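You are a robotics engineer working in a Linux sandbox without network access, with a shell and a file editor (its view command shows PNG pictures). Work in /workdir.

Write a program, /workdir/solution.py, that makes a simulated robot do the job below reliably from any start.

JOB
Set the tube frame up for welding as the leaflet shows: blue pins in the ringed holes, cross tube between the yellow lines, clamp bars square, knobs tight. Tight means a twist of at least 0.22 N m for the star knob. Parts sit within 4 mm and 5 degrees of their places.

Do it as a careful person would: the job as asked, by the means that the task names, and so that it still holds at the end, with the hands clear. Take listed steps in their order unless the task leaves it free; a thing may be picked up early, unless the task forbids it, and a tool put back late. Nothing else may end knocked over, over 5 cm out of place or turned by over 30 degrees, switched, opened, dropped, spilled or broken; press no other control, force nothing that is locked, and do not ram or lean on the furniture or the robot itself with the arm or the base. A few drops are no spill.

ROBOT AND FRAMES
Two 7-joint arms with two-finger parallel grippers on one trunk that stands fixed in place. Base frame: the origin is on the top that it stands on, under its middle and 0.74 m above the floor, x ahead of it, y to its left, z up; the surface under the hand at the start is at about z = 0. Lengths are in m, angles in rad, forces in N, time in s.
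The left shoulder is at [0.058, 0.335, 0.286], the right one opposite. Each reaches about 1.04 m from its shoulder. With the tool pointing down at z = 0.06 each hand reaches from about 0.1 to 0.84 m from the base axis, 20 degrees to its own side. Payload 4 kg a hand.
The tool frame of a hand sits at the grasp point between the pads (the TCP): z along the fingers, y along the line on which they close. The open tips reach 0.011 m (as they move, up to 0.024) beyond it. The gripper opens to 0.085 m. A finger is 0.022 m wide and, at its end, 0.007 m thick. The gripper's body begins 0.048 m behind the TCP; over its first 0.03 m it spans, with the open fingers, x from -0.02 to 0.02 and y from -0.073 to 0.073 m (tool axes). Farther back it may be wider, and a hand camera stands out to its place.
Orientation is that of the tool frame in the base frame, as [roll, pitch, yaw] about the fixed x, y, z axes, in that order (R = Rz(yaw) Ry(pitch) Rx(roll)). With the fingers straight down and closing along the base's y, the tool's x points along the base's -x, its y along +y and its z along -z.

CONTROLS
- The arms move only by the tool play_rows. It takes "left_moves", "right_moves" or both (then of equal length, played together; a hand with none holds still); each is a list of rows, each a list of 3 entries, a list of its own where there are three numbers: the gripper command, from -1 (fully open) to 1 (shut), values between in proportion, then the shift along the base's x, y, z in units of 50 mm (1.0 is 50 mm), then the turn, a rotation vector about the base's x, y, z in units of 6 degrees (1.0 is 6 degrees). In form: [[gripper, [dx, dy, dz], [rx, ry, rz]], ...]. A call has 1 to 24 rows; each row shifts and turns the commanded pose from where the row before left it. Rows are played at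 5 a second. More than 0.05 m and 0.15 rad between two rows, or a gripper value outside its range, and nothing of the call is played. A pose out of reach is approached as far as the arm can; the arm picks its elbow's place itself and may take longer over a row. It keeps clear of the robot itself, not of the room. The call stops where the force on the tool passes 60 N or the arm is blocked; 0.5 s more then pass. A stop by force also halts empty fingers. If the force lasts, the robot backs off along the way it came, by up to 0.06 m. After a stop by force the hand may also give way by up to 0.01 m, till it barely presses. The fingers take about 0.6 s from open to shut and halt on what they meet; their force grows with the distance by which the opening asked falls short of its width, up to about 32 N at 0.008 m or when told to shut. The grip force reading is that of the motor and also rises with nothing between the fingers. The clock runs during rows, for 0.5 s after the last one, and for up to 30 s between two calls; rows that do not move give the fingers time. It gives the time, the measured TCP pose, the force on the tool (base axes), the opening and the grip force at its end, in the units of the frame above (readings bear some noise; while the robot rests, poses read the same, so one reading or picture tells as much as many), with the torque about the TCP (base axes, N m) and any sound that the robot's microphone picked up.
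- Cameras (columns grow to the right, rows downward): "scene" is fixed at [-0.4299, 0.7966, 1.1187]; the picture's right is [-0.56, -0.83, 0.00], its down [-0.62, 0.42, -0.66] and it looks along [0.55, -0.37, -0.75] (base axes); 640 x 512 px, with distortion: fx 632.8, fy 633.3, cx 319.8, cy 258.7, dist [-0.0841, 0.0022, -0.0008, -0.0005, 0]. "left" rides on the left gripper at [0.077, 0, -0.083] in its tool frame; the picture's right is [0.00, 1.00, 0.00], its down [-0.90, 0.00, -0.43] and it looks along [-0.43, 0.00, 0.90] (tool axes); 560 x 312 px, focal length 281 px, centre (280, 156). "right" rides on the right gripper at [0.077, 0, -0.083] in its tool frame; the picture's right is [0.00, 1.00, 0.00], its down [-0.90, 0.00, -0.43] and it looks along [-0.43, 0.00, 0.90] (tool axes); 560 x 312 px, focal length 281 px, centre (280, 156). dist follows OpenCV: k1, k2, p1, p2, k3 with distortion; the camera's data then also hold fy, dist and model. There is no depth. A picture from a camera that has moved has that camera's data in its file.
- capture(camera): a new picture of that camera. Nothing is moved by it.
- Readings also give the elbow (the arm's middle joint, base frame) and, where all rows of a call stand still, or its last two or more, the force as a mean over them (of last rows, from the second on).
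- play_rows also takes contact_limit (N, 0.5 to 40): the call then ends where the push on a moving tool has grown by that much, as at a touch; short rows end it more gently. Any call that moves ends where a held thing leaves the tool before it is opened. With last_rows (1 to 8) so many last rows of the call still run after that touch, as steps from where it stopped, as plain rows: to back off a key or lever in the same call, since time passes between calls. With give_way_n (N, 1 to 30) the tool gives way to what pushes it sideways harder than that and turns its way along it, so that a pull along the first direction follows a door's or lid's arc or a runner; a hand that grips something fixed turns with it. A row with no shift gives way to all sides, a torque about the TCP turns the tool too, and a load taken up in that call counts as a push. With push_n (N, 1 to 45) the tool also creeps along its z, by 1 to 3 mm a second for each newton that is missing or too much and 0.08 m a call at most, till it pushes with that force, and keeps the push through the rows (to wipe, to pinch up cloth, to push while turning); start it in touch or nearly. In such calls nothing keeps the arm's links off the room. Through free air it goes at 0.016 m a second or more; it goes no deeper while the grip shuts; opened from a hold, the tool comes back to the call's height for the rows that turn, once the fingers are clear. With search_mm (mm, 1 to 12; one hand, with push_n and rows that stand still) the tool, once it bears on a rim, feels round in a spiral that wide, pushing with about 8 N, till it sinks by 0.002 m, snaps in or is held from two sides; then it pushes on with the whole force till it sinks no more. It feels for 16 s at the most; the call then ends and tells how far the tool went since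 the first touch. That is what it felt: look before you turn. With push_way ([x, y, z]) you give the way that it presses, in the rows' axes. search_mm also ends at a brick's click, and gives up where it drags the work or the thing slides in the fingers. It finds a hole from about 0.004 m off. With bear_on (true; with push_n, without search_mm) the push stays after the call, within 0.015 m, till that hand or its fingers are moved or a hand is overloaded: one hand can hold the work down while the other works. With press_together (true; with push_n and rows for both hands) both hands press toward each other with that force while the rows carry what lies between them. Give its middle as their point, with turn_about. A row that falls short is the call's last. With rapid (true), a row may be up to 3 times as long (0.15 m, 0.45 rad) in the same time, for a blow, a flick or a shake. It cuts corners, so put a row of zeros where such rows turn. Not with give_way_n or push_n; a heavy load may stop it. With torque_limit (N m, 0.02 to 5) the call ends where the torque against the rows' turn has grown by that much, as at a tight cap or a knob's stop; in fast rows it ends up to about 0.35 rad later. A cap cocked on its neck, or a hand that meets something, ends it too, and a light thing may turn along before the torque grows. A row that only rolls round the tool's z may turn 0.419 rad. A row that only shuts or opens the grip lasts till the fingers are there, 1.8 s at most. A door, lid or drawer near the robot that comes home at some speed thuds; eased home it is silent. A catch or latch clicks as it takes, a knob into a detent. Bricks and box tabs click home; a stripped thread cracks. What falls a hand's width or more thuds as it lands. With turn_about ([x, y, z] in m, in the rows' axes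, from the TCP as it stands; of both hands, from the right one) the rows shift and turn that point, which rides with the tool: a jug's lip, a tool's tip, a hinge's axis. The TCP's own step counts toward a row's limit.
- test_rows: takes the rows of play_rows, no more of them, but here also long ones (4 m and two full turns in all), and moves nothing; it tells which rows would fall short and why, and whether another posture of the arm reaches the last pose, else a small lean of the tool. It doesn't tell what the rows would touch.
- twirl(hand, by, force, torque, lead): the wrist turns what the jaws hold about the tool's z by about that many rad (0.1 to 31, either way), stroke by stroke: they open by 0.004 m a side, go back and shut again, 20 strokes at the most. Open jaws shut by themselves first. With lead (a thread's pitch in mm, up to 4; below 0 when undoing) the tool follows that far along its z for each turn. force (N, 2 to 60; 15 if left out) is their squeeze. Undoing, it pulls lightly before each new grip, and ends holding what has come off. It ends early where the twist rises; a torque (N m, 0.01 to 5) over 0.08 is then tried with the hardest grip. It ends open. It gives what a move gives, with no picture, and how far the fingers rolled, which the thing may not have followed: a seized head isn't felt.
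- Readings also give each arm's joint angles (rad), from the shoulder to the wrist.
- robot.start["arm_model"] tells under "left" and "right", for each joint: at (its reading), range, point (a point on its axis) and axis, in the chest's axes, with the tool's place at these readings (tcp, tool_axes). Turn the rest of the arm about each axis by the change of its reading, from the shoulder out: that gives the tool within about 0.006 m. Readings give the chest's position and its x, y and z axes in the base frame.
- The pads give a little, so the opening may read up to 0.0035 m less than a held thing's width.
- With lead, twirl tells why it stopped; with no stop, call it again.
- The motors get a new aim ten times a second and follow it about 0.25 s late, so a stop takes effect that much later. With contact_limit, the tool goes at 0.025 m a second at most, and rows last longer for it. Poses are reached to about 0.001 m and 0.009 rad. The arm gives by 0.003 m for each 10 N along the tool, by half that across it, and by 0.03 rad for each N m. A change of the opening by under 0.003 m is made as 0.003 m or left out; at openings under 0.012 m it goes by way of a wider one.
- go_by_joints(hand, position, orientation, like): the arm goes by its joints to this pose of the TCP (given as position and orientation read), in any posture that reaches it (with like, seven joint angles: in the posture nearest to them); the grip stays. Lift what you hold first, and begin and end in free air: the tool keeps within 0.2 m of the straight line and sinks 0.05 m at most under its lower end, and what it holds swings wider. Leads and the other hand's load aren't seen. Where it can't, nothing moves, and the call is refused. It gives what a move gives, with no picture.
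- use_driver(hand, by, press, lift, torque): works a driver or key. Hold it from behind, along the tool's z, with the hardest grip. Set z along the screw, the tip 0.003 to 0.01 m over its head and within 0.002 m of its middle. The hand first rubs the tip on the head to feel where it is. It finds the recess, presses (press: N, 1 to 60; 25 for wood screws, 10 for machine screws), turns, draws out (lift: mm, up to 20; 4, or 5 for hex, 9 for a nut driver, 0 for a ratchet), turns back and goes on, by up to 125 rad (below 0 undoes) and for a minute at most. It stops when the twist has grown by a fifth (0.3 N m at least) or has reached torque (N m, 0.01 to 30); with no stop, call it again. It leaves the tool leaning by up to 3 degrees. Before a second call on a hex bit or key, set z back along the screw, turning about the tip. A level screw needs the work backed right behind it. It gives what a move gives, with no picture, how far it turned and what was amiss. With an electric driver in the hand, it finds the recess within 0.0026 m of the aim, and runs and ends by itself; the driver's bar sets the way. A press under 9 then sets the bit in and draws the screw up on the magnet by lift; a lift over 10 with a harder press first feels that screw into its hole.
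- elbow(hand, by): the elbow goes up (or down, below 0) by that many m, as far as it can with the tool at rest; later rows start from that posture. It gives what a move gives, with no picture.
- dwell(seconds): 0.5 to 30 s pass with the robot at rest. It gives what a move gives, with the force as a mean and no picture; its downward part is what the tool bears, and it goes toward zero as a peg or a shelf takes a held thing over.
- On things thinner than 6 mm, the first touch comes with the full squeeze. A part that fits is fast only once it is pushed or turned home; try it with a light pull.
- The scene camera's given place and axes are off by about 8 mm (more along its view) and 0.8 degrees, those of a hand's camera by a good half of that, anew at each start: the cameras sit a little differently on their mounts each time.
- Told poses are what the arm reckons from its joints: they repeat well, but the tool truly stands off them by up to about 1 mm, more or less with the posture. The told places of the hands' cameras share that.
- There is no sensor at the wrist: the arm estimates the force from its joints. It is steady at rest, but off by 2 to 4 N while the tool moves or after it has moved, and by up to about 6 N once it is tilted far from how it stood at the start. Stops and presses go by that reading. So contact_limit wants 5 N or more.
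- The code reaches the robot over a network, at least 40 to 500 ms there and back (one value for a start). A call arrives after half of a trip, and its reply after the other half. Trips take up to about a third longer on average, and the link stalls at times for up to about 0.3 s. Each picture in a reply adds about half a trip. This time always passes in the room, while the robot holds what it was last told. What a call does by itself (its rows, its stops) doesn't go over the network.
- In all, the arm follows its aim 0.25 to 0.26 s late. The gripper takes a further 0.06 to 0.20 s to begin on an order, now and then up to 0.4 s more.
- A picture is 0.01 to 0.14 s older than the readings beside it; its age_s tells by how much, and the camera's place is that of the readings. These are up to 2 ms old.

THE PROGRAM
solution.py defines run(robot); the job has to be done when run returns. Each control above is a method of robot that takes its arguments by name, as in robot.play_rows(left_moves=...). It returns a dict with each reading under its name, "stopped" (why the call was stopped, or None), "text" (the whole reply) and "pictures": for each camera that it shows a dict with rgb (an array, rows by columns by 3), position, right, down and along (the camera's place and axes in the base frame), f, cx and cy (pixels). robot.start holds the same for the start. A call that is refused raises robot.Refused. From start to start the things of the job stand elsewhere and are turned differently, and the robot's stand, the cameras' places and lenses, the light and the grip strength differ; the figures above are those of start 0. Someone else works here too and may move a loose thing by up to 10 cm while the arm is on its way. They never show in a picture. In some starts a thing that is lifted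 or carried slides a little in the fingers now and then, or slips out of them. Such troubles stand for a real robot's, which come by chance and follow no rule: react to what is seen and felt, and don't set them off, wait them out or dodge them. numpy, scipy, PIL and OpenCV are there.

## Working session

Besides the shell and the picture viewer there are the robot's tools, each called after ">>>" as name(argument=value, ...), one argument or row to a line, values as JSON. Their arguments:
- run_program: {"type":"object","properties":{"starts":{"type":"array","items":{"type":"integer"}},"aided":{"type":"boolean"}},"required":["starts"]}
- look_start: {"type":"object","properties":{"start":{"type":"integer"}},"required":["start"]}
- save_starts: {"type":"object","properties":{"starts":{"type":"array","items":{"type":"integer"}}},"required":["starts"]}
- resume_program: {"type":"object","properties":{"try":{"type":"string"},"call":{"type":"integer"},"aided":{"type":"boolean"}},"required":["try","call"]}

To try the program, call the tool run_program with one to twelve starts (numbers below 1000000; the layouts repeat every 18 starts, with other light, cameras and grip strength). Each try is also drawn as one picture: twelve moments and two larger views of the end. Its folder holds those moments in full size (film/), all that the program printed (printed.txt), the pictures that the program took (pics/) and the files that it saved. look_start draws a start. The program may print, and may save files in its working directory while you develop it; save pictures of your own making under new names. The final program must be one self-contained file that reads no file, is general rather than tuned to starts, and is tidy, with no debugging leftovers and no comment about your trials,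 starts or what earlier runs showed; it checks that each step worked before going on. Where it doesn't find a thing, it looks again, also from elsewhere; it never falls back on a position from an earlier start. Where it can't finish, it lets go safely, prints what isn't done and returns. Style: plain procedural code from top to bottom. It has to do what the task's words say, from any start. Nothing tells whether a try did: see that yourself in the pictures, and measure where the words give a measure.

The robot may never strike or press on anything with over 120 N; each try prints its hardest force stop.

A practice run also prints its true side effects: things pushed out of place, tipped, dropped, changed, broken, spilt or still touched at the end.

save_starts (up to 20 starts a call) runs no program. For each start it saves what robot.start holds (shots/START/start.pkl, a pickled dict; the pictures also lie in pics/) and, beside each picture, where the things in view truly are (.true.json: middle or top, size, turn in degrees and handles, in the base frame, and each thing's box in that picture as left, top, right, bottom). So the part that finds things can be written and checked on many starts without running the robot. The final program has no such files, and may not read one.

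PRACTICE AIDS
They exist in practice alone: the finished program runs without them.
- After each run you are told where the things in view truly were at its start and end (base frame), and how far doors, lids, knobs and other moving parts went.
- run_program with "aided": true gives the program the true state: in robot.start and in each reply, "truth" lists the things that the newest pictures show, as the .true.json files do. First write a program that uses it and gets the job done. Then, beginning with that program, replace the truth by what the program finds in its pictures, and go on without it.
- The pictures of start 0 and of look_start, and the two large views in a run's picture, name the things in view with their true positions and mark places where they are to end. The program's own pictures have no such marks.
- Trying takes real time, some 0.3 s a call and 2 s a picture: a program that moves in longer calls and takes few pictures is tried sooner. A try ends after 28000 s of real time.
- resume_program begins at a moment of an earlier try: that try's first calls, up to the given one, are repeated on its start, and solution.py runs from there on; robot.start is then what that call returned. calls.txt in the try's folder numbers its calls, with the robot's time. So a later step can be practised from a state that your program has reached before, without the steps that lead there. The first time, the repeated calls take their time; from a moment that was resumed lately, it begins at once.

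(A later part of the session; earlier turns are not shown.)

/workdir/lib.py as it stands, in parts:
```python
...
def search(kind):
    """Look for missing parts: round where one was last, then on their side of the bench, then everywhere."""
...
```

View /workdir/view/a.png

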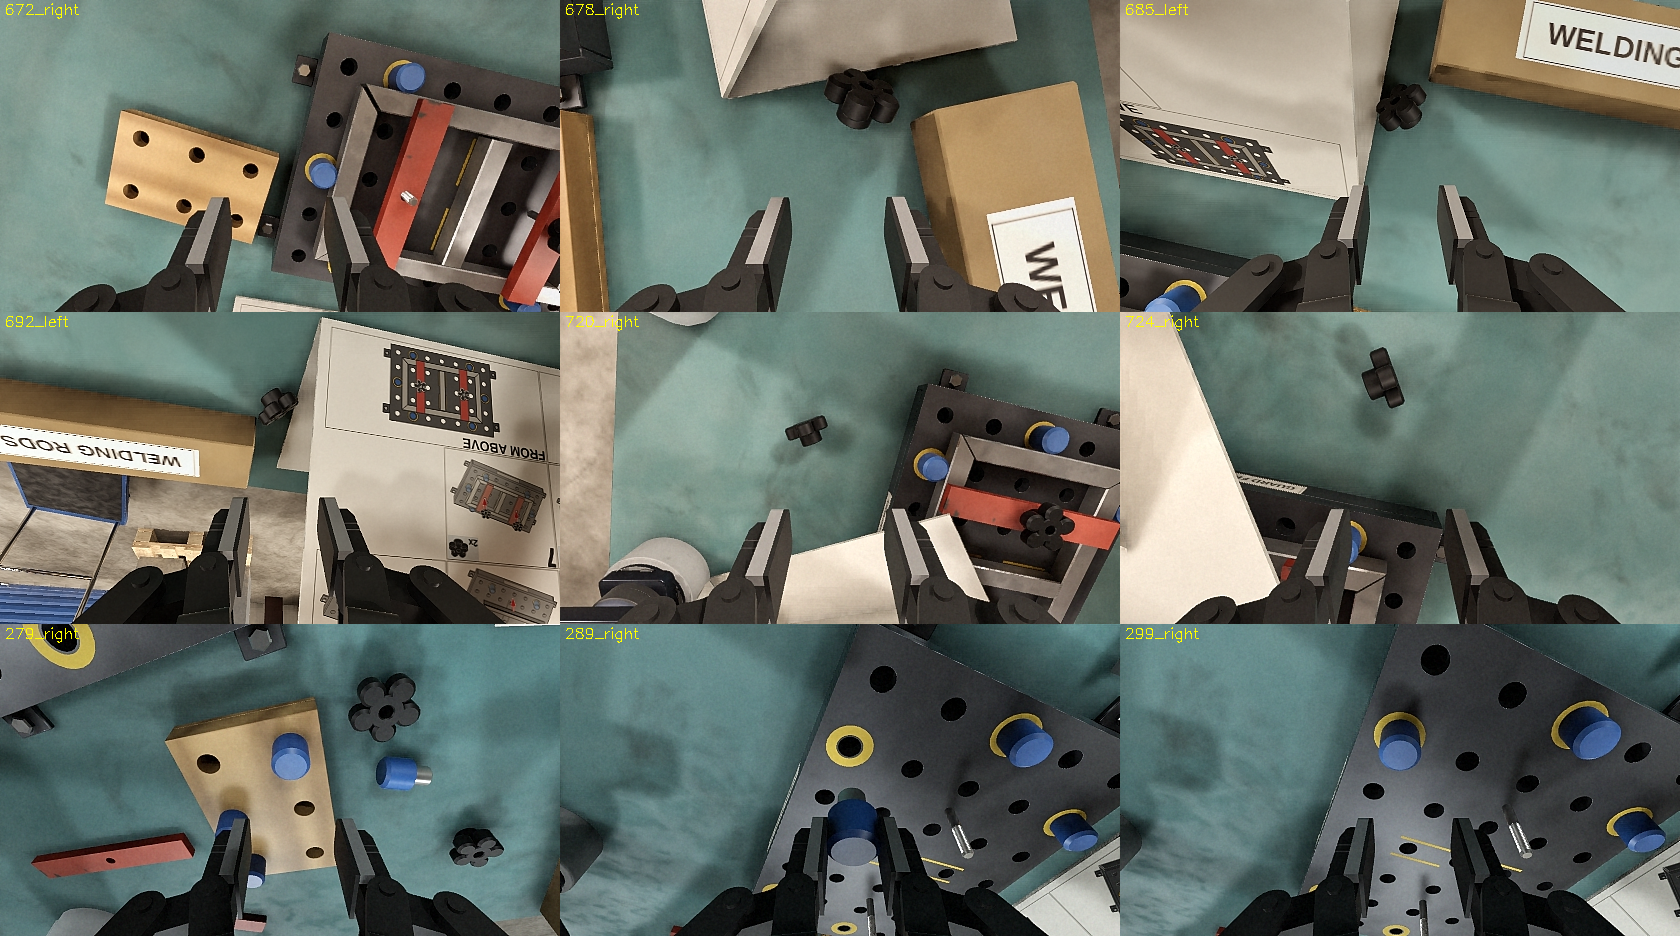

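View /workdir/runs/025_start82/film.png

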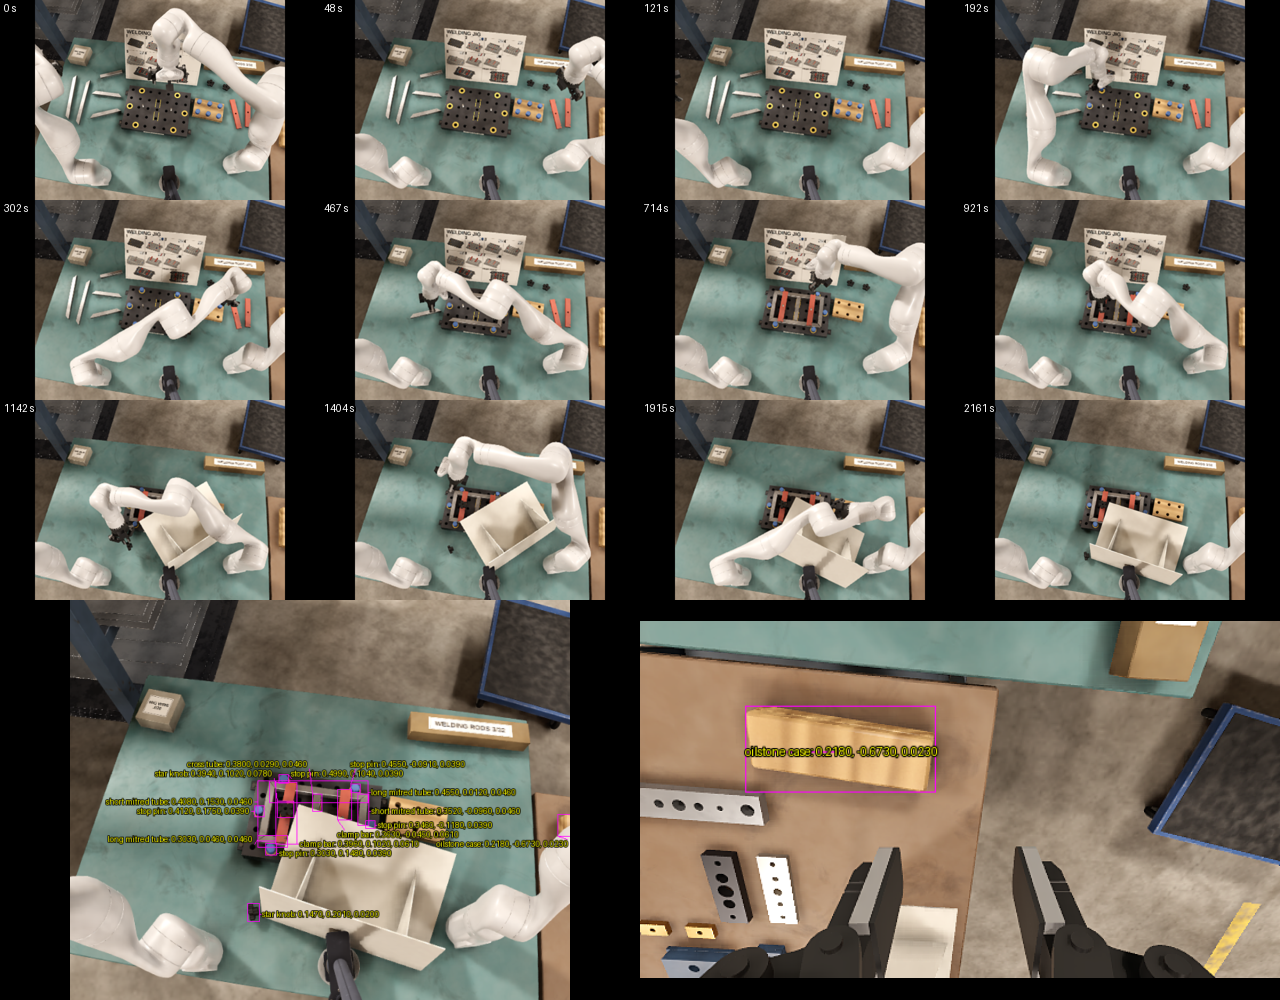

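```bash
cd /workdir && awk '/^\[617 /,/^\[671 /' runs/025_start82/printed.txt | cut -c1-230; grep "survey leaflet" runs/025_start82/printed.txt; sed -n '/^def find_leaflet/,/^def begin/p' src/50_cal.py
```

```text
[617 1054s p99] examine knob at [ 0.6025 -0.2507  0.0142] yaw 7.5 up 0.976 q0.71 s0.79 | err [ 3.5  2.3 -0.8] mm tilt 54 yaw 95.0
[633 1086s p102]    -> knob at [ 0.5991 -0.2521  0.0164] yaw 93.0 up 0.602 q0.92 s0.87 sure | err [0.1 0.9 1.4] mm tilt 54 yaw 95.0
[633 1086s p102] NOWAY
[633 1086s p102] fish knob [ 0.6021 -0.2495  0.0164] 0.008
[633 1086s p102] MOVE knob [0.075 0.   ] right cost 1.87 pick [ 0.581  -0.258   0.0439  1.0367  0.4    -0.    ] put [ 0.216   0.1943  0.0315 -2.7489  0.4     0.    ] play 0.008 DETOUR cpu 8.4
[657 1150s p102] search knob
[671 1172s p106] examine knob at [0.1807 0.1783 0.0196] yaw -159.8 up 0.000 q1.00 s1.00 | err [ 1.7  0.3 -0.4] mm tilt 90 yaw -160.0
[86 121s p22] survey leaflet [ 0.6593 -0.0325 -1.7972  0.21    0.0965  0.167   0.      1.732 ]
def find_leaflet(views):
    """Find the pale sheet that stands behind the plate by its outline against the bench."""
    across, up = np.linspace(-0.19, 0.19, 14), np.linspace(0.02, 0.16, 7)
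    edges = np.array([(u, 0.0, 0, 1) for u in across] + [(-0.21, s, 1, 0) for s in up] + [(0.21, s, -1, 0) for s in up])
    sheet = np.array([[1, 0, 0], [0, 0.5, 0.866]])
    inside, outside = (edges[:, :2] + 0.007 * edges[:, 2:]) @ sheet, (edges[:, :2] - 0.007 * edges[:, 2:]) @ sheet
    places = on_plate([(u, v) for u in np.arange(-0.16, 0.161, 0.006) for v in np.arange(0.13, 0.33, 0.005)]) * [1, 1, 0]
    reds = [np.log(view.smooth[..., 0] + 10) for view in views]
    best = (0.0, None)
    for yaw in W.plate[2] + np.radians(np.arange(-16, 17, 2)):
        total, count = 0.0, 0.0
        for view, red in zip(views, reds):
            near, far = (project(view, places[:, None] + points @ spin(yaw).T) for points in (inside, outside))
            shown = in_view(view, near) & in_view(view, far)
            total += (shown * np.clip(sample(red, near) - sample(red, far), -0.4, 0.4) / 0.4)
            count += shown
        score = (total / np.maximum(count, 1)).mean(axis=1)
        if score.max() > best[0]:
            best = (score.max(), leaflet_block(places[score.argmax()], yaw))
    return best[1] if best[0] > 0.5 else None


def begin(robot):
```

```bash
cd /workdir && awk '$1>=622 && $1<=657' runs/025_start82/joints.txt | sed 's/\[[^]]*, [^]]*, [^]]*, [^]]*, [^]]*, [^]]*, [^]]*\]//g' | cut -c1-120; cat > /workdir/solution.py <<'EOF'
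def run(robot):
    robot.capture(camera="scene")
EOF
```

```text
622 play_rows 1064 L  [0.2595, 0.7219, 0.3504] R  [0.3671, -0.646, 0.3514]
624 play_rows 1070 L  [0.5719, 0.2603, 0.2332] R  [0.3673, -0.6459, 0.3509]
626 play_rows 1075 L  [0.5307, -0.2504, 0.1335] R  [0.3675, -0.6457, 0.3509]
629 play_rows 1080 L  [0.4053, -0.2523, 0.1675] R  [0.3675, -0.6456, 0.3508]
630 elbow 1081 L  [0.405, -0.2523, 0.1679] R  [0.3675, -0.6456, 0.3508]
632 play_rows 1086 L  [0.535, -0.2486, 0.1989] R  [0.3675, -0.6456, 0.3509]
635 play_rows 1107 L  [0.6199, 0.322, 0.2632] R  [0.3675, -0.6456, 0.3508]
637 play_rows 1112 L  [0.2595, 0.7211, 0.3501] R  [0.3675, -0.6456, 0.3507]
638 play_rows 1113 L  [0.2601, 0.7207, 0.3499] R  [0.3674, -0.6456, 0.3507]
640 play_rows 1117 L  [0.26, 0.7207, 0.35] R  [0.4271, -0.4693, 0.2278]
641 elbow 1119 L  [0.2601, 0.7207, 0.3499] R  [0.427, -0.4696, 0.228]
643 play_rows 1123 L  [0.26, 0.7207, 0.35] R  [0.5801, -0.2579, 0.1133]
644 play_rows 1124 L  [0.26, 0.7207, 0.3499] R  [0.5813, -0.2583, 0.0839]
645 play_rows 1125 L  [0.26, 0.7207, 0.35] R  [0.5812, -0.258, 0.0842]
646 play_rows 1128 L  [0.2601, 0.7207, 0.35] R  [0.5815, -0.2587, 0.0443]
647 play_rows 1129 L  [0.26, 0.7207, 0.3499] R  [0.5814, -0.2588, 0.0445]
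648 play_rows 1132 L  [0.2601, 0.7207, 0.3499] R  [0.5568, -0.2607, 0.0461]
649 play_rows 1134 L  [0.2601, 0.7207, 0.35] R  [0.557, -0.2614, 0.1163]
651 play_rows 1138 L  [0.26, 0.7207, 0.35] R  [0.3919, 0.0008, 0.1354]
653 play_rows 1142 L  [0.2601, 0.7207, 0.35] R  [0.2137, 0.1939, 0.0952]
654 play_rows 1143 L  [0.2601, 0.7207, 0.3499] R  [0.2159, 0.1945, 0.1023]
655 play_rows 1147 L  [0.2601, 0.7207, 0.35] R  [0.2158, 0.1949, 0.0409]
656 play_rows 1149 L  [0.2601, 0.7207, 0.35] R  [0.2157, 0.1947, 0.0413]
657 play_rows 1150 L  [0.2601, 0.7207, 0.3499] R  [0.2158, 0.1946, 0.1114]
```

>>> resume_program(
  try="025_start82",
  call=649,
)

```text
start 82: the program ran to its end; ended at 1134 s after 1 calls; force stops 0; side effects: jig knob1 is still touched; picture: runs/026_start82/film.png
truly, at the start (base frame, m): stop pin middle [0.351, -0.19, 0.025], turned -108.0 degrees; stop pin middle [0.333, -0.245, 0.025], turned -108.0 degrees; stop pin middle [0.315, -0.301, 0.025], turned -108.0 degrees; stop pin middle [0.408, -0.209, 0.025], turned -108.0 degrees; stop pin middle [0.39, -0.264, 0.025], turned -108.0 degrees; stop pin middle [0.372, -0.319, 0.025], turned -108.0 degrees; long mitred tube middle [0.47, 0.44, 0.01], turned -11.0 degrees; short mitred tube middle [0.391, 0.312, 0.01], turned -81.0 degrees; clamp bar middle [0.329, -0.407, 0.005], turned -89.0 degrees; long mitred tube middle [0.507, 0.511, 0.01], turned -6.0 degrees; short mitred tube middle [0.505, 0.304, 0.01], turned -102.0 degrees; clamp bar middle [0.33, -0.479, 0.005], turned -104.0 degrees; cross tube middle [0.634, 0.281, 0.01], turned -79.0 degrees; star knob middle [0.524, -0.297, 0.012], turned -93.0 degrees; star knob middle [0.49, -0.385, 0.012], turned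 -107.0 degrees; leaflet middle [0.656, -0.029, 0.133], turned -101.0 degrees
truly, at the end (base frame, m): stop pin middle [0.412, 0.175, 0.039], turned -74.0 degrees; stop pin middle [0.303, 0.148, 0.039], turned -52.0 degrees; stop pin middle [0.259, -0.047, 0.039], turned -120.0 degrees; stop pin middle [0.499, 0.104, 0.039], turned -75.0 degrees; stop pin middle [0.455, -0.091, 0.039], turned -97.0 degrees; stop pin middle [0.346, -0.118, 0.039], turned -75.0 degrees; long mitred tube middle [0.303, 0.046, 0.046], turned -103.0 degrees; short mitred tube middle [0.408, 0.153, 0.046], turned 168.0 degrees; clamp bar middle [0.363, -0.045, 0.061], turned -103.0 degrees; long mitred tube middle [0.455, 0.012, 0.046], turned 77.0 degrees; short mitred tube middle [0.352, -0.096, 0.046], turned -12.0 degrees; clamp bar middle [0.396, 0.102, 0.061], turned -103.0 degrees; cross tube middle [0.38, 0.029, 0.046], turned 167.0 degrees; star knob middle [0.394, 0.102, 0.078], turned 155.0 degrees; star knob middle [0.571, -0.239, 0.088], turned 63.0 degrees; beech pin block middle [0.362, -0.254, 0.011], turned -108.0 degrees
```

```bash
cd /workdir && python - <<'EOF'
import cv2,numpy as np,glob
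a=cv2.imread('/workdir/runs/026_start82/film.png'); cv2.imwrite('/workdir/view/a.png',a[600:])
EOF
```

```text
(no output)
```

View /workdir/view/a.png

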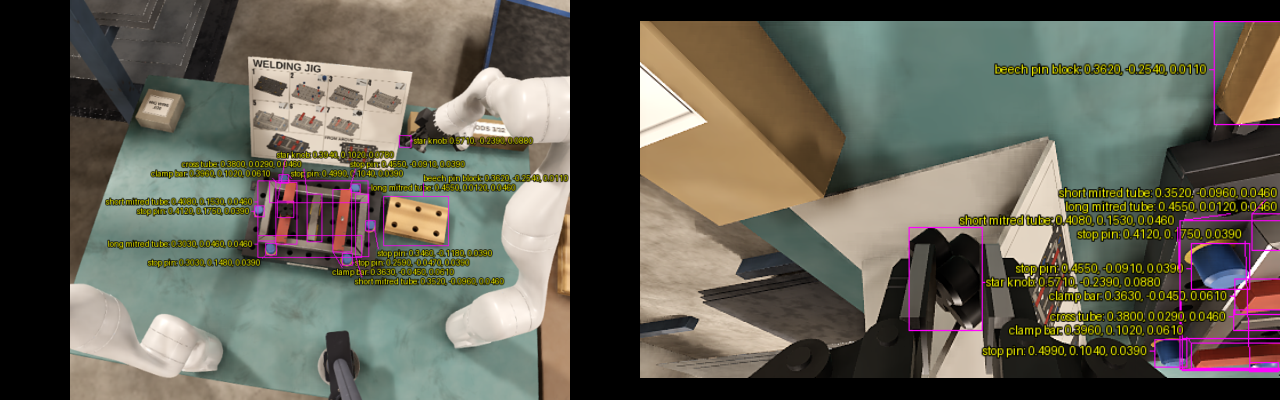

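```bash
cd /workdir && awk '$1>=542 && $1<=560' runs/025_start76/joints.txt | sed 's/ R .*//' | cut -c1-140; awk '/^\[551 /,/^\[575 /' runs/025_start76/printed.txt | cut -c1-220 | head -20
```

```text
543 play_rows 976 L [1.037, 0.822, -0.438, 1.599, -0.213, 1.011, -1.018] [0.0388, -0.1255, 0.0976]
546 play_rows 979 L [1.038, 0.93, -0.421, 1.616, -0.206, 0.901, -0.972] [0.0412, -0.1256, 0.0397]
547 play_rows 980 L [1.049, 0.929, -0.415, 1.614, -0.202, 0.897, -0.981] [0.0404, -0.1272, 0.0388]
548 play_rows 981 L [1.049, 0.934, -0.415, 1.606, -0.202, 0.913, -0.979] [0.0397, -0.1265, 0.0394]
549 play_rows 983 L [1.044, 0.93, -0.419, 1.614, -0.202, 0.902, -0.972] [0.0407, -0.1262, 0.0396]
550 play_rows 984 L [1.045, 0.951, -0.414, 1.623, -0.204, 0.873, -0.967] [0.0402, -0.1254, 0.0273]
551 play_rows 986 L [1.044, 0.951, -0.415, 1.623, -0.204, 0.871, -0.965] [0.0404, -0.1257, 0.0276]
552 play_rows 989 L [1.031, 0.824, -0.443, 1.593, -0.208, 1.018, -1.033] [0.0406, -0.1258, 0.098]
554 play_rows 994 L [0.625, 0.846, -0.48, 1.232, 0.295, 1.682, -0.115] [0.3437, 0.0173, 0.1754]
555 play_rows 996 L [0.632, 0.843, -0.468, 1.232, 0.302, 1.677, -0.117] [0.3475, 0.0185, 0.1748]
556 play_rows 997 L [0.63, 0.845, -0.468, 1.232, 0.302, 1.677, -0.117] [0.3476, 0.0187, 0.1746]
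558 play_rows 1002 L [1.038, 0.846, -0.443, 1.585, -0.199, 1.023, -1.044] [0.0377, -0.1243, 0.0905]
559 play_rows 1003 L [1.031, 0.824, -0.445, 1.599, -0.197, 1.011, -1.038] [0.041, -0.1251, 0.0968]
[551 986s p78]   picked gap 0.0279 held [-0.0421  0.      0.0523]
[555 994s p78]    stop play_rows stopped in row 3 (left hand): the force on the tool passed its limit at 66 N (the readings are from after the stop); the commanded pose is now the mea
Trouble: the left hand was stopped: stopped in row 3 (left hand): the force on the tool passed its limit at 66 N (the readings are from after the stop); the commanded pose is now the measured one.
[555 996s p78] recover left [0.3475 0.0185 0.1748 2.1516 0.533  0.0106] 0.0441
[560 1003s p79]   in hand [0. 0. 0.] turn [0. 0. 0.] NOT SEEN clamp bar at [-0.0204 -0.1111  0.0734] yaw 167.2 up 1.000 q0.00 s0.00 | err [-11.4   2.9  22.4] mm tilt 29 yaw -103.0
[568 1015s p79]   lowered [ 0.5  0.4  8.6 -7.  -7.   3. ] [1.5, 1.4, 2.1]
[571 1020s p79] examine clamp bar at [-0.0207 -0.1114  0.0132] yaw 167.2 up 1.000 q0.00 s0.00 | err [-4.7  1.6 -2.8] mm tilt 7 yaw -103.0
[584 1045s p81]    -> clamp bar at [-0.0138 -0.1127  0.0171] yaw 167.3 up 0.989 q0.99 s1.00 sure | err [2.2 0.3 1.1] mm tilt 7 yaw -103.0
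[584 1045s p81] review
[599 1070s p84]   check BAD [ 3.   3.   0.  58.9] short tube at [0.2538 0.0464 0.046 ] yaw 126.1 up 1.000 q0.99 s0.57 sure | err [ 0.8  0.4 -0. ] mm tilt 0 yaw -54.0
[602 1073s p85]   check OK [0.  0.3 0.  0.7] cross tube at [0.3599 0.1109 0.046 ] yaw -57.4 up 1.000 q0.65 s0.70 sure | err [ 0.9 -1.1 -0. ] mm tilt 0 yaw -58.0
[609 1080s p87]   check OK [ 0.5  1.2  0.1 11.6] clamp bar at [0.4245 0.1518 0.0611] yaw -56.7 up 1.000 q0.66 s0.94 sure | err [ 1.5 -0.2  0.1] mm tilt 0 yaw -147.0
[609 1080s p87] MOVE short tube (0.1275, 0) left cost 0.35 pick [0.2806 0.0095 0.0654 2.2002 0.2    0.    ] put [ 0.2774  0.0039  0.0655  2.1413  0.2    -0.    ] play 0.016 direct cpu 0.0
[609 1080s p87]   adjust
[613 1087s p88]   again short tube at [0.254  0.0453 0.046 ] yaw 125.7 up 1.000 q0.99 s0.57 sure | err [ 1.  -0.7 -0. ] mm tilt 0 yaw -54.0
[620 1098s p88]   picked gap 0.0199 held [-0.0406  0.      0.0278]
[622 1102s p88]   slid [-0.1 -0.4  0.2 -4.7 -3.  -3.6] [1.8, 0.6, -1.3]
[625 1105s p89]   check OK [0.  0.4 0.  4.4] short tube at [0.2524 0.0419 0.046 ] yaw 122.4 up 1.000 q1.00 s0.42 sure | err [ 0.4 -0.1 -0. ] mm tilt 0 yaw -57.0
[625 1105s p89] MOVE clamp bar [0.075 0.   ] right cost 1.61 pick [ 0.0271 -0.1231  0.0453 -0.2323  0.3388  0.0543] put [ 0.3212  0.0323  0.0832 -1.0027  0.2     0.    ] play 0.016 direct cpu 0.1
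[640 1137s p90]   again clamp bar at [-0.0174 -0.1119  0.0171] yaw 167.8 up 0.989 q0.99 s1.00 sure | err [-1.4  1.1  1.1] mm tilt 7 yaw -103.0
```

>>> resume_program(
  try="025_start76",
  call=555,
)

```text
start 76: the program ran to its end; ended at 996 s after 1 calls; force stops 1, the hardest at 66 N; side effects: jig strap0 is still touched; picture: runs/027_start76/film.png
truly, at the start (base frame, m): stop pin middle [0.201, -0.069, 0.025], turned -164.0 degrees; stop pin middle [0.145, -0.086, 0.025], turned -164.0 degrees; stop pin middle [0.089, -0.102, 0.025], turned -164.0 degrees; stop pin middle [0.217, -0.127, 0.025], turned -164.0 degrees; stop pin middle [0.162, -0.143, 0.025], turned -164.0 degrees; stop pin middle [0.106, -0.159, 0.025], turned -164.0 degrees; long mitred tube middle [0.742, 0.316, 0.01], turned -56.0 degrees; short mitred tube middle [0.631, 0.274, 0.01], turned -167.0 degrees; clamp bar middle [0.001, -0.147, 0.005], turned -154.0 degrees; long mitred tube middle [0.806, 0.387, 0.01], turned 144.0 degrees; short mitred tube middle [0.649, 0.188, 0.01], turned -139.0 degrees; clamp bar middle [-0.08, -0.172, 0.005], turned -129.0 degrees; cross tube middle [0.707, 0.148, 0.01], turned -146.0 degrees; star knob middle [0.344, -0.199, 0.012], turned -120.0 degrees; star knob middle [0.187, -0.28, 0.012], turned -161.0 degrees; leaflet middle [0.583, -0.082, 0.133], turned -148.0 degrees
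truly, at the end (base frame, m): stop pin middle [0.498, 0.08, 0.039], turned -131.0 degrees; stop pin middle [0.39, 0.249, 0.039], turned -109.0 degrees; stop pin middle [0.233, 0.029, 0.039], turned -132.0 degrees; stop pin middle [0.486, 0.191, 0.039], turned -109.0 degrees; stop pin middle [0.221, 0.142, 0.039], turned -110.0 degrees; long mitred tube middle [0.403, 0.046, 0.046], turned 33.0 degrees; short mitred tube middle [0.467, 0.18, 0.046], turned 122.0 degrees; clamp bar middle [0.299, 0.005, 0.107], turned -133.0 degrees; long mitred tube middle [0.317, 0.176, 0.046], turned -147.0 degrees; short mitred tube middle [0.253, 0.046, 0.046], turned -54.0 degrees; clamp bar middle [0.423, 0.152, 0.061], turned -147.0 degrees; cross tube middle [0.359, 0.112, 0.046], turned -58.0 degrees; star knob middle [0.344, -0.199, 0.012], turned -120.0 degrees; star knob middle [0.187, -0.28, 0.012], turned -161.0 degrees; leaflet middle [0.583, -0.082, 0.133], turned -148.0 degrees; beech pin block middle [0.153, -0.114, 0.011], turned -164.0 degrees
```

```bash
cd /workdir && python - <<'EOF'
import glob,re,numpy as np
rows=[]
for f in sorted(glob.glob('runs/0[12]*/printed.txt')):
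    mv=None
    for l in open(f):
        if ' MOVE ' in l: mv=l; held=None
        m=re.search(r'picked gap ([\d.]+) held \[(.*)\]',l)
        if m: held=np.array(m[2].split(),float)
        m=re.search(r'in hand \[(.*?)\] turn \[(.*?)\] (NOT SEEN)? ?(.*?) at .*?up (-?[\d.]+).*?(err \[(.*?)\] mm tilt (\d+))?( yaw.*)?$',l)
        if m and mv and held is not None and m[4] in('clamp bar','long tube','short tube','cross tube'):
            e=re.search(r'err \[(.*?)\] mm tilt (\d+)',l)
            rows.append((m[4],round(float(np.hypot(held[0],held[2]-0.02)),3),f.split('/')[1],m[1],m[2],m[3],e and e[2],m[5]))
from collections import Counter
for k in ('clamp bar','long tube','short tube','cross tube'):
    r=[x for x in rows if x[0]==k]; print(k,len(r),sorted(Counter(round(x[1],2) for x in r).items()))
    for x in r:
        if (k=='clamp bar' and x[1]>0.018) or x[5] or np.abs(np.array(x[4].split(),float)).max()>2: print('   ',x[1:])
EOF
```

```text
clamp bar 79 [(0.0, 49), (0.01, 13), (0.02, 2), (0.03, 8), (0.05, 7)]
    (0.051, '015_start23', '-0.2  0.1  0.5', ' 0.  -0.2  0.1', None, '0', '1.000')
    (0.026, '016_start38', '-0.6  0.4  0. ', '-0.   0.1 -0. ', None, '0', '1.000')
    (0.05, '016_start38', ' 1.3 -0.1 -0. ', ' 0. -0.  0.', None, '3', '1.000')
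    (0.049, '016_start40', '-0.1  0.3 -0. ', '-0. -0. -0.', None, '1', '1.000')
    (0.051, '016_start41', '0.1 0.2 0. ', ' 0.   0.1 -0. ', None, '0', '1.000')
    (0.023, '016_start42', ' 2.8 -0.   0. ', ' 0. -0.  0.', None, '5', '1.000')
    (0.023, '016_start42', ' 0.6 -0.2 -0. ', '-0.  -0.1 -0.1', None, '0', '1.000')
    (0.026, '016_start45', '-0.5  0.2  0.1', '0.1 0.2 0.2', None, '0', '1.000')
    (0.025, '017_start47', '-0.  -0.1 -0. ', ' 0.  -0.1  0. ', None, '2', '1.000')
    (0.026, '017_start48', '-0.1 -0.1 -0. ', '0.  0.  0.1', None, '0', '1.000')
    (0.025, '017_start53', '-0.2  0.1  0. ', '0. 0. 0.', None, '180', '1.000')
    (0.027, '025_start74', '1.5 0.1 4.1', '0.  7.8 0. ', None, '8', '0.991')
    (0.049, '025_start74', ' 0.6  0.  -0. ', ' 0.  -0.1  0. ', None, '0', '1.000')
    (0.053, '025_start76', '0. 0. 0.', '0. 0. 0.', 'NOT SEEN', '29', '1.000')
    (0.05, '025_start76', ' 0.5  0.  -0. ', ' 0.  -0.1  0. ', None, '3', '1.000')
    (0.025, '025_start77', '-1.2  0.1  0. ', '0. 0. 0.', None, '0', '1.000')
    (0.025, '025_start80', '-0.2  0.2  0. ', '0.  0.  0.1', None, '0', '1.000')
long tube 98 [(0.0, 76), (0.01, 7), (0.03, 9), (0.05, 6)]
    (0.002, '011_start19', '0. 0. 0.', '0. 0. 0.', 'NOT SEEN', '0', '1.000')
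    (0.002, '011_start19', '0. 0. 0.', '0. 0. 0.', 'NOT SEEN', '0', '1.000')
    (0.002, '015_start19', '-0.2  0.1  4.2', '0.  2.3 0. ', None, '0', '0.999')
    (0.0, '015_start19', '-6.3 -0.1  1.5', '-0.   7.8 -0. ', None, '1', '0.990')
    (0.0, '015_start21', '-6.   0.4  5.9', ' 0.  10.4  0. ', None, '1', '0.984')
    (0.002, '015_start22', '-6.   0.   6.1', ' 0.  10.2  0. ', None, '0', '0.984')
    (0.002, '015_start24', ' 0.1 -0.1  6.3', '-0.   8.6 -0. ', None, '0', '0.989')
    (0.002, '015_start25', '0. 0. 0.', '0. 0. 0.', 'NOT SEEN', '0', '1.000')
    (0.052, '016_start38', '0. 0. 0.', '0. 0. 0.', 'NOT SEEN', '38', '0.788')
    (0.002, '016_start42', '0. 0. 0.', '0. 0. 0.', 'NOT SEEN', '0', '1.000')
    (0.05, '017_start53', '0. 0. 0.', '0. 0. 0.', 'NOT SEEN', '0', '1.000')
    (0.006, '020_start66', '0. 0. 0.', '0. 0. 0.', 'NOT SEEN', '38', '0.788')
    (0.001, '020_start66', '0. 0. 0.', '0. 0. 0.', 'NOT SEEN', '0', '1.000')
    (0.008, '020_start69', '0. 0. 0.', '0. 0. 0.', 'NOT SEEN', '37', '0.787')
    (0.007, '020_start69', '0. 0. 0.', '0. 0. 0.', 'NOT SEEN', '38', '0.789')
    (0.051, '020_start71', '0. 0. 0.', '0. 0. 0.', 'NOT SEEN', '0', '1.000')
    (0.027, '025_start74', '0. 0. 0.', '0. 0. 0.', 'NOT SEEN', '38', '0.788')
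    (0.004, '025_start77', '0. 0. 0.', '0. 0. 0.', 'NOT SEEN', '38', '0.787')
    (0.001, '025_start79', '0.3 0.1 6.3', '-0.   5.3 -0.1', None, '0', '0.996')
    (0.005, '025_start79', '0. 0. 0.', '0. 0. 0.', 'NOT SEEN', '142', '0.788')
short tube 88 [(0.01, 1), (0.03, 25), (0.04, 62)]
    (0.03, '015_start18', '0. 0. 0.', '0. 0. 0.', 'NOT SEEN', '1', '1.000')
    (0.042, '015_start19', '-9.6  0.  -0.4', '-0.  -9.2  0. ', None, '1', '0.987')
    (0.029, '015_start21', '0. 0. 0.', '0. 0. 0.', 'NOT SEEN', '0', '1.000')
    (0.042, '015_start25', '-6.  -0.   0.1', '  0.  -11.1  -0. ', None, '1', '0.982')
    (0.031, '016_start36', '0. 0. 0.', '0. 0. 0.', 'NOT SEEN', '0', '1.000')
    (0.03, '016_start36', '0. 0. 0.', '0. 0. 0.', 'NOT SEEN', '0', '1.000')
    (0.029, '016_start39', '0. 0. 0.', '0. 0. 0.', 'NOT SEEN', '1', '1.000')
    (0.041, '016_start40', '-0.7  0.1  7.4', '0. 5. 0.', None, '4', '0.996')
    (0.042, '016_start45', '0. 0. 0.', '0. 0. 0.', 'NOT SEEN', '0', '1.000')
    (0.043, '017_start47', '0. 0. 0.', '0. 0. 0.', 'NOT SEEN', '0', '1.000')
    (0.029, '017_start50', '0. 0. 0.', '0. 0. 0.', 'NOT SEEN', '0', '1.000')
    (0.03, '017_start53', '0. 0. 0.', '0. 0. 0.', 'NOT SEEN', '0', '1.000')
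    (0.042, '020_start69', '0. 0. 0.', '0. 0. 0.', 'NOT SEEN', '1', '1.000')
    (0.031, '020_start70', '0. 0. 0.', '0. 0. 0.', 'NOT SEEN', '2', '1.000')
    (0.03, '020_start70', '-0.8  0.4  5.8', '0.  4.5 0. ', None, '174', '0.997')
    (0.03, '020_start71', '0. 0. 0.', '0. 0. 0.', 'NOT SEEN', '0', '1.000')
    (0.029, '020_start72', '0. 0. 0.', '0. 0. 0.', 'NOT SEEN', '0', '1.000')
    (0.031, '025_start75', '0. 0. 0.', '0. 0. 0.', 'NOT SEEN', '142', '0.791')
    (0.03, '025_start75', '0. 0. 0.', '0. 0. 0.', 'NOT SEEN', '180', '1.000')
    (0.005, '025_start78', '0. 0. 0.', '0. 0. 0.', 'NOT SEEN', '142', '0.789')
    (0.042, '025_start79', '0. 0. 0.', '0. 0. 0.', 'NOT SEEN', '180', '1.000')
    (0.03, '025_start80', '0. 0. 0.', '0. 0. 0.', 'NOT SEEN', '38', '0.790')
    (0.042, '025_start82', '0. 0. 0.', '0. 0. 0.', 'NOT SEEN', '0', '1.000')
cross tube 43 [(0.0, 37), (0.02, 6)]
    (0.002, '017_start46', '0. 0. 0.', '0. 0. 0.', 'NOT SEEN', '0', '1.000')
    (0.02, '025_start74', ' 9.3 -0.2  0.3', '  0.  -10.8  -0.1', None, '0', '0.982')
    (0.001, '025_start76', '0. 0. 0.', '0. 0. 0.', 'NOT SEEN', '1', '1.000')
    (0.02, '025_start76', '0. 0. 0.', '0. 0. 0.', 'NOT SEEN', '15', '1.000')
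```

```bash
cd /workdir && grep -B3 -A7 "in hand \[ 9.3" runs/025_start74/printed.txt | cut -c1-200; echo; grep -A6 "NOT SEEN cross tube.*tilt 15" runs/025_start76/printed.txt | cut -c1-200; echo; grep -B1 -A4 "in hand \[0.3 0.1 6.3" runs/025_start79/printed.txt | cut -c1-200; awk '/^\[276 /,/^\[345 /' runs/025_start81/printed.txt | cut -c1-250 | head -8
```

```text
[455 709s p72] MOVE cross tube (0, 0) left cost 1.49 pick [ 0.799   0.1181  0.0302 -2.8668 -0.4     0.    ] put [ 0.4018  0.1504  0.0662 -0.9677 -0.4     0.    ] play 0.016 direct cpu 0.1
[459 716s p73]   again cross tube at [0.7876 0.1144 0.01  ] yaw -164.6 up 1.000 q0.96 s1.00 sure | err [ 0.6 -0.6 -0. ] mm tilt 0 yaw -165.0
[464 723s p73]   picked gap 0.02 held [-0.0188  0.      0.0141]
[472 735s p74]   in hand [ 9.3 -0.2  0.3] turn [  0.  -10.8  -0.1]  cross tube at [0.4034 0.1478 0.1195] yaw -55.5 up 0.982 q0.00 s0.00 | err [-4.6  6.8  3.5] mm tilt 0 yaw -56.0
[480 746s p74]    text play_rows the left tool went since the first touch: [-0.0002, 0.0067, -0.0023]
[481 765s p74]   lowered [ -0.1   6.8   4.4  68.2 -11.   -0.1] [-0.7, -1.1, -0.3]
[487 773s p76]   check BAD [ 5.8  3.8  4.4 68.2] cross tube at [0.4086 0.1472 0.0504] yaw -51.5 up 1.000 q0.75 s0.51 | err [-5.4  6.2 -5.6] mm tilt 9 yaw -52.0
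[487 773s p76] examine cross tube at [0.4086 0.1472 0.0504] yaw -51.5 up 1.000 q0.75 s0.51 | err [-5.4  6.2 -5.6] mm tilt 9 yaw -52.0
[493 778s p78]    -> cross tube at [0.4144 0.14   0.0562] yaw -51.1 up 0.987 q0.91 s1.00 sure | err [ 0.4 -1.   0.2] mm tilt 9 yaw -52.0
[493 778s p78] MOVE cross tube (0, 0) left cost 0.15 pick [ 0.4142  0.1393  0.076   2.2547  0.0416 -0.0267] put [0.4108 0.1373 0.0655 2.1739 0.2    0.    ] play 0.016 direct cpu 0.0
[498 786s p79]   again cross tube at [0.4147 0.1394 0.0562] yaw -51.5 up 0.987 q0.91 s1.00 sure | err [ 0.7 -1.6  0.2] mm tilt 9 yaw -52.0

[421 737s p64]   in hand [0. 0. 0.] turn [0. 0. 0.] NOT SEEN cross tube at [0.3595 0.1114 0.115 ] yaw 122.5 up 1.000 q0.00 s0.00 | err [  1.5  -0.6 -17. ] mm tilt 15 yaw -58.0
[427 748s p64]   lowered [ 0.2  0.  -0.  -3.7  1.  -0.6] [0.8, -0.8, 6.3]
[434 758s p66]   check OK [0.  0.5 0.  2.5] cross tube at [0.3597 0.1107 0.046 ] yaw -57.5 up 1.000 q0.83 s0.52 sure | err [ 0.7 -1.3 -0. ] mm tilt 0 yaw -58.0
[434 758s p66] examine clamp bar at [-0.0788 -0.1712  0.005 ] yaw -38.6 up 1.000 q0.87 s1.00 | err [ 1.2  0.8 -0. ] mm tilt 0 yaw -129.0
[447 784s p68]    -> clamp bar at [ 0.0025 -0.147   0.005 ] yaw -63.9 up 1.000 q0.97 s1.00 sure | err [ 1.5 -0.  -0. ] mm tilt 0 yaw -154.0
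[447 784s p68]    -> clamp bar at [-0.0791 -0.1723  0.005 ] yaw -38.6 up 1.000 q1.00 s1.00 sure | err [ 0.9 -0.3  0. ] mm tilt 0 yaw -129.0
[447 784s p68] review

[518 689s p87]   picked gap 0.02 held [0.     0.     0.0193]
[522 696s p88]   in hand [0.3 0.1 6.3] turn [-0.   5.3 -0.1]  long tube at [0.38   0.0583 0.1102] yaw -138.9 up 0.996 q0.00 s0.00 | err [-1.  -1.7 -5.8] mm tilt 0 yaw 41.0
[529 706s p88]   lowered [-0.3  0.  -3.4 -0.7 -6.5  1.4] [-0.4, -0.4, 0.4]
[531 708s p88]   slid [ 0.2 -0.3 -4.2 -5.7  5.5  2.4] [-2.2, 1.8, -0.2]
[537 716s p90]   check BAD [1.3 0.6 0.1 0.2] long tube at [0.3826 0.0601 0.0461] yaw -138.8 up 1.000 q1.00 s0.97 sure | err [0.6 0.1 0.1] mm tilt 0 yaw 41.0
[537 716s p90] MOVE long tube (0, 0.0775) left cost 0.00 pick [ 0.3826  0.0601  0.0639 -2.4222 -0.     -0.    ] put [ 0.3812  0.0597  0.0638 -2.4224 -0.      0.    ] play 0.016 direct cpu 0.0
[276 434s p47] DROP pin at [ 0.4322 -0.0551  0.1137] yaw -166.2 up 1.000 q0.00 s0.00 | err [-0.8 -0.2 -0.3] mm tilt 0 yaw -86.0
Trouble: the pin slipped out of the right hand.
[278 438s p47] recover right [ 0.4493  0.0009  0.1351 -2.8386  0.203  -0.0004] 0.0
[280 440s p47] search pin
[318 494s p58]   plainly right [-0.731, -0.047, 0.108, 2.119, -0.19, 1.159, 2.1]
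[337 521s p64] examine pin at [ 0.7526 -0.508   0.049 ] yaw 180.0 up -1.000 q0.75 s1.00 | err [ 260.6 -289.    44. ] mm tilt 90 yaw -118.0
[345 534s p66]    -> pin at [ 0.3415 -0.2578  0.033 ] yaw -0.0 up 1.000 q1.00 s1.00 sure | err [-0.5  1.2  0. ] mm tilt 0 yaw -100.0
```

```bash
cd /workdir && ls runs/025_start81/film; python - <<'EOF'
import cv2,numpy as np,glob
f=sorted(glob.glob('/workdir/runs/025_start81/film/*'))
a=cv2.imread('/workdir/runs/025_start81/film.png')[600:,:640]
fs=[f for f in sorted(glob.glob('/workdir/runs/025_start81/pics/*.png'),key=lambda f:int(f.split('/')[-1].split('_')[0])) if 323<=int(f.split('/')[-1].split('_')[0])][:6]
ims=[cv2.imread(f) for f in fs]
cv2.imwrite('/workdir/view/a.png',np.vstack([np.hstack(ims[:3]),np.hstack(ims[3:5]+[cv2.resize(a,(560,312))])]))
EOF
```

```text
00_0s.png
01_81s.png
02_171s.png
03_267s.png
04_530s.png
05_809s.png
06_1105s.png
07_1513s.png
08_2077s.png
09_2431s.png
10_2841s.png
11_3204s.png
```

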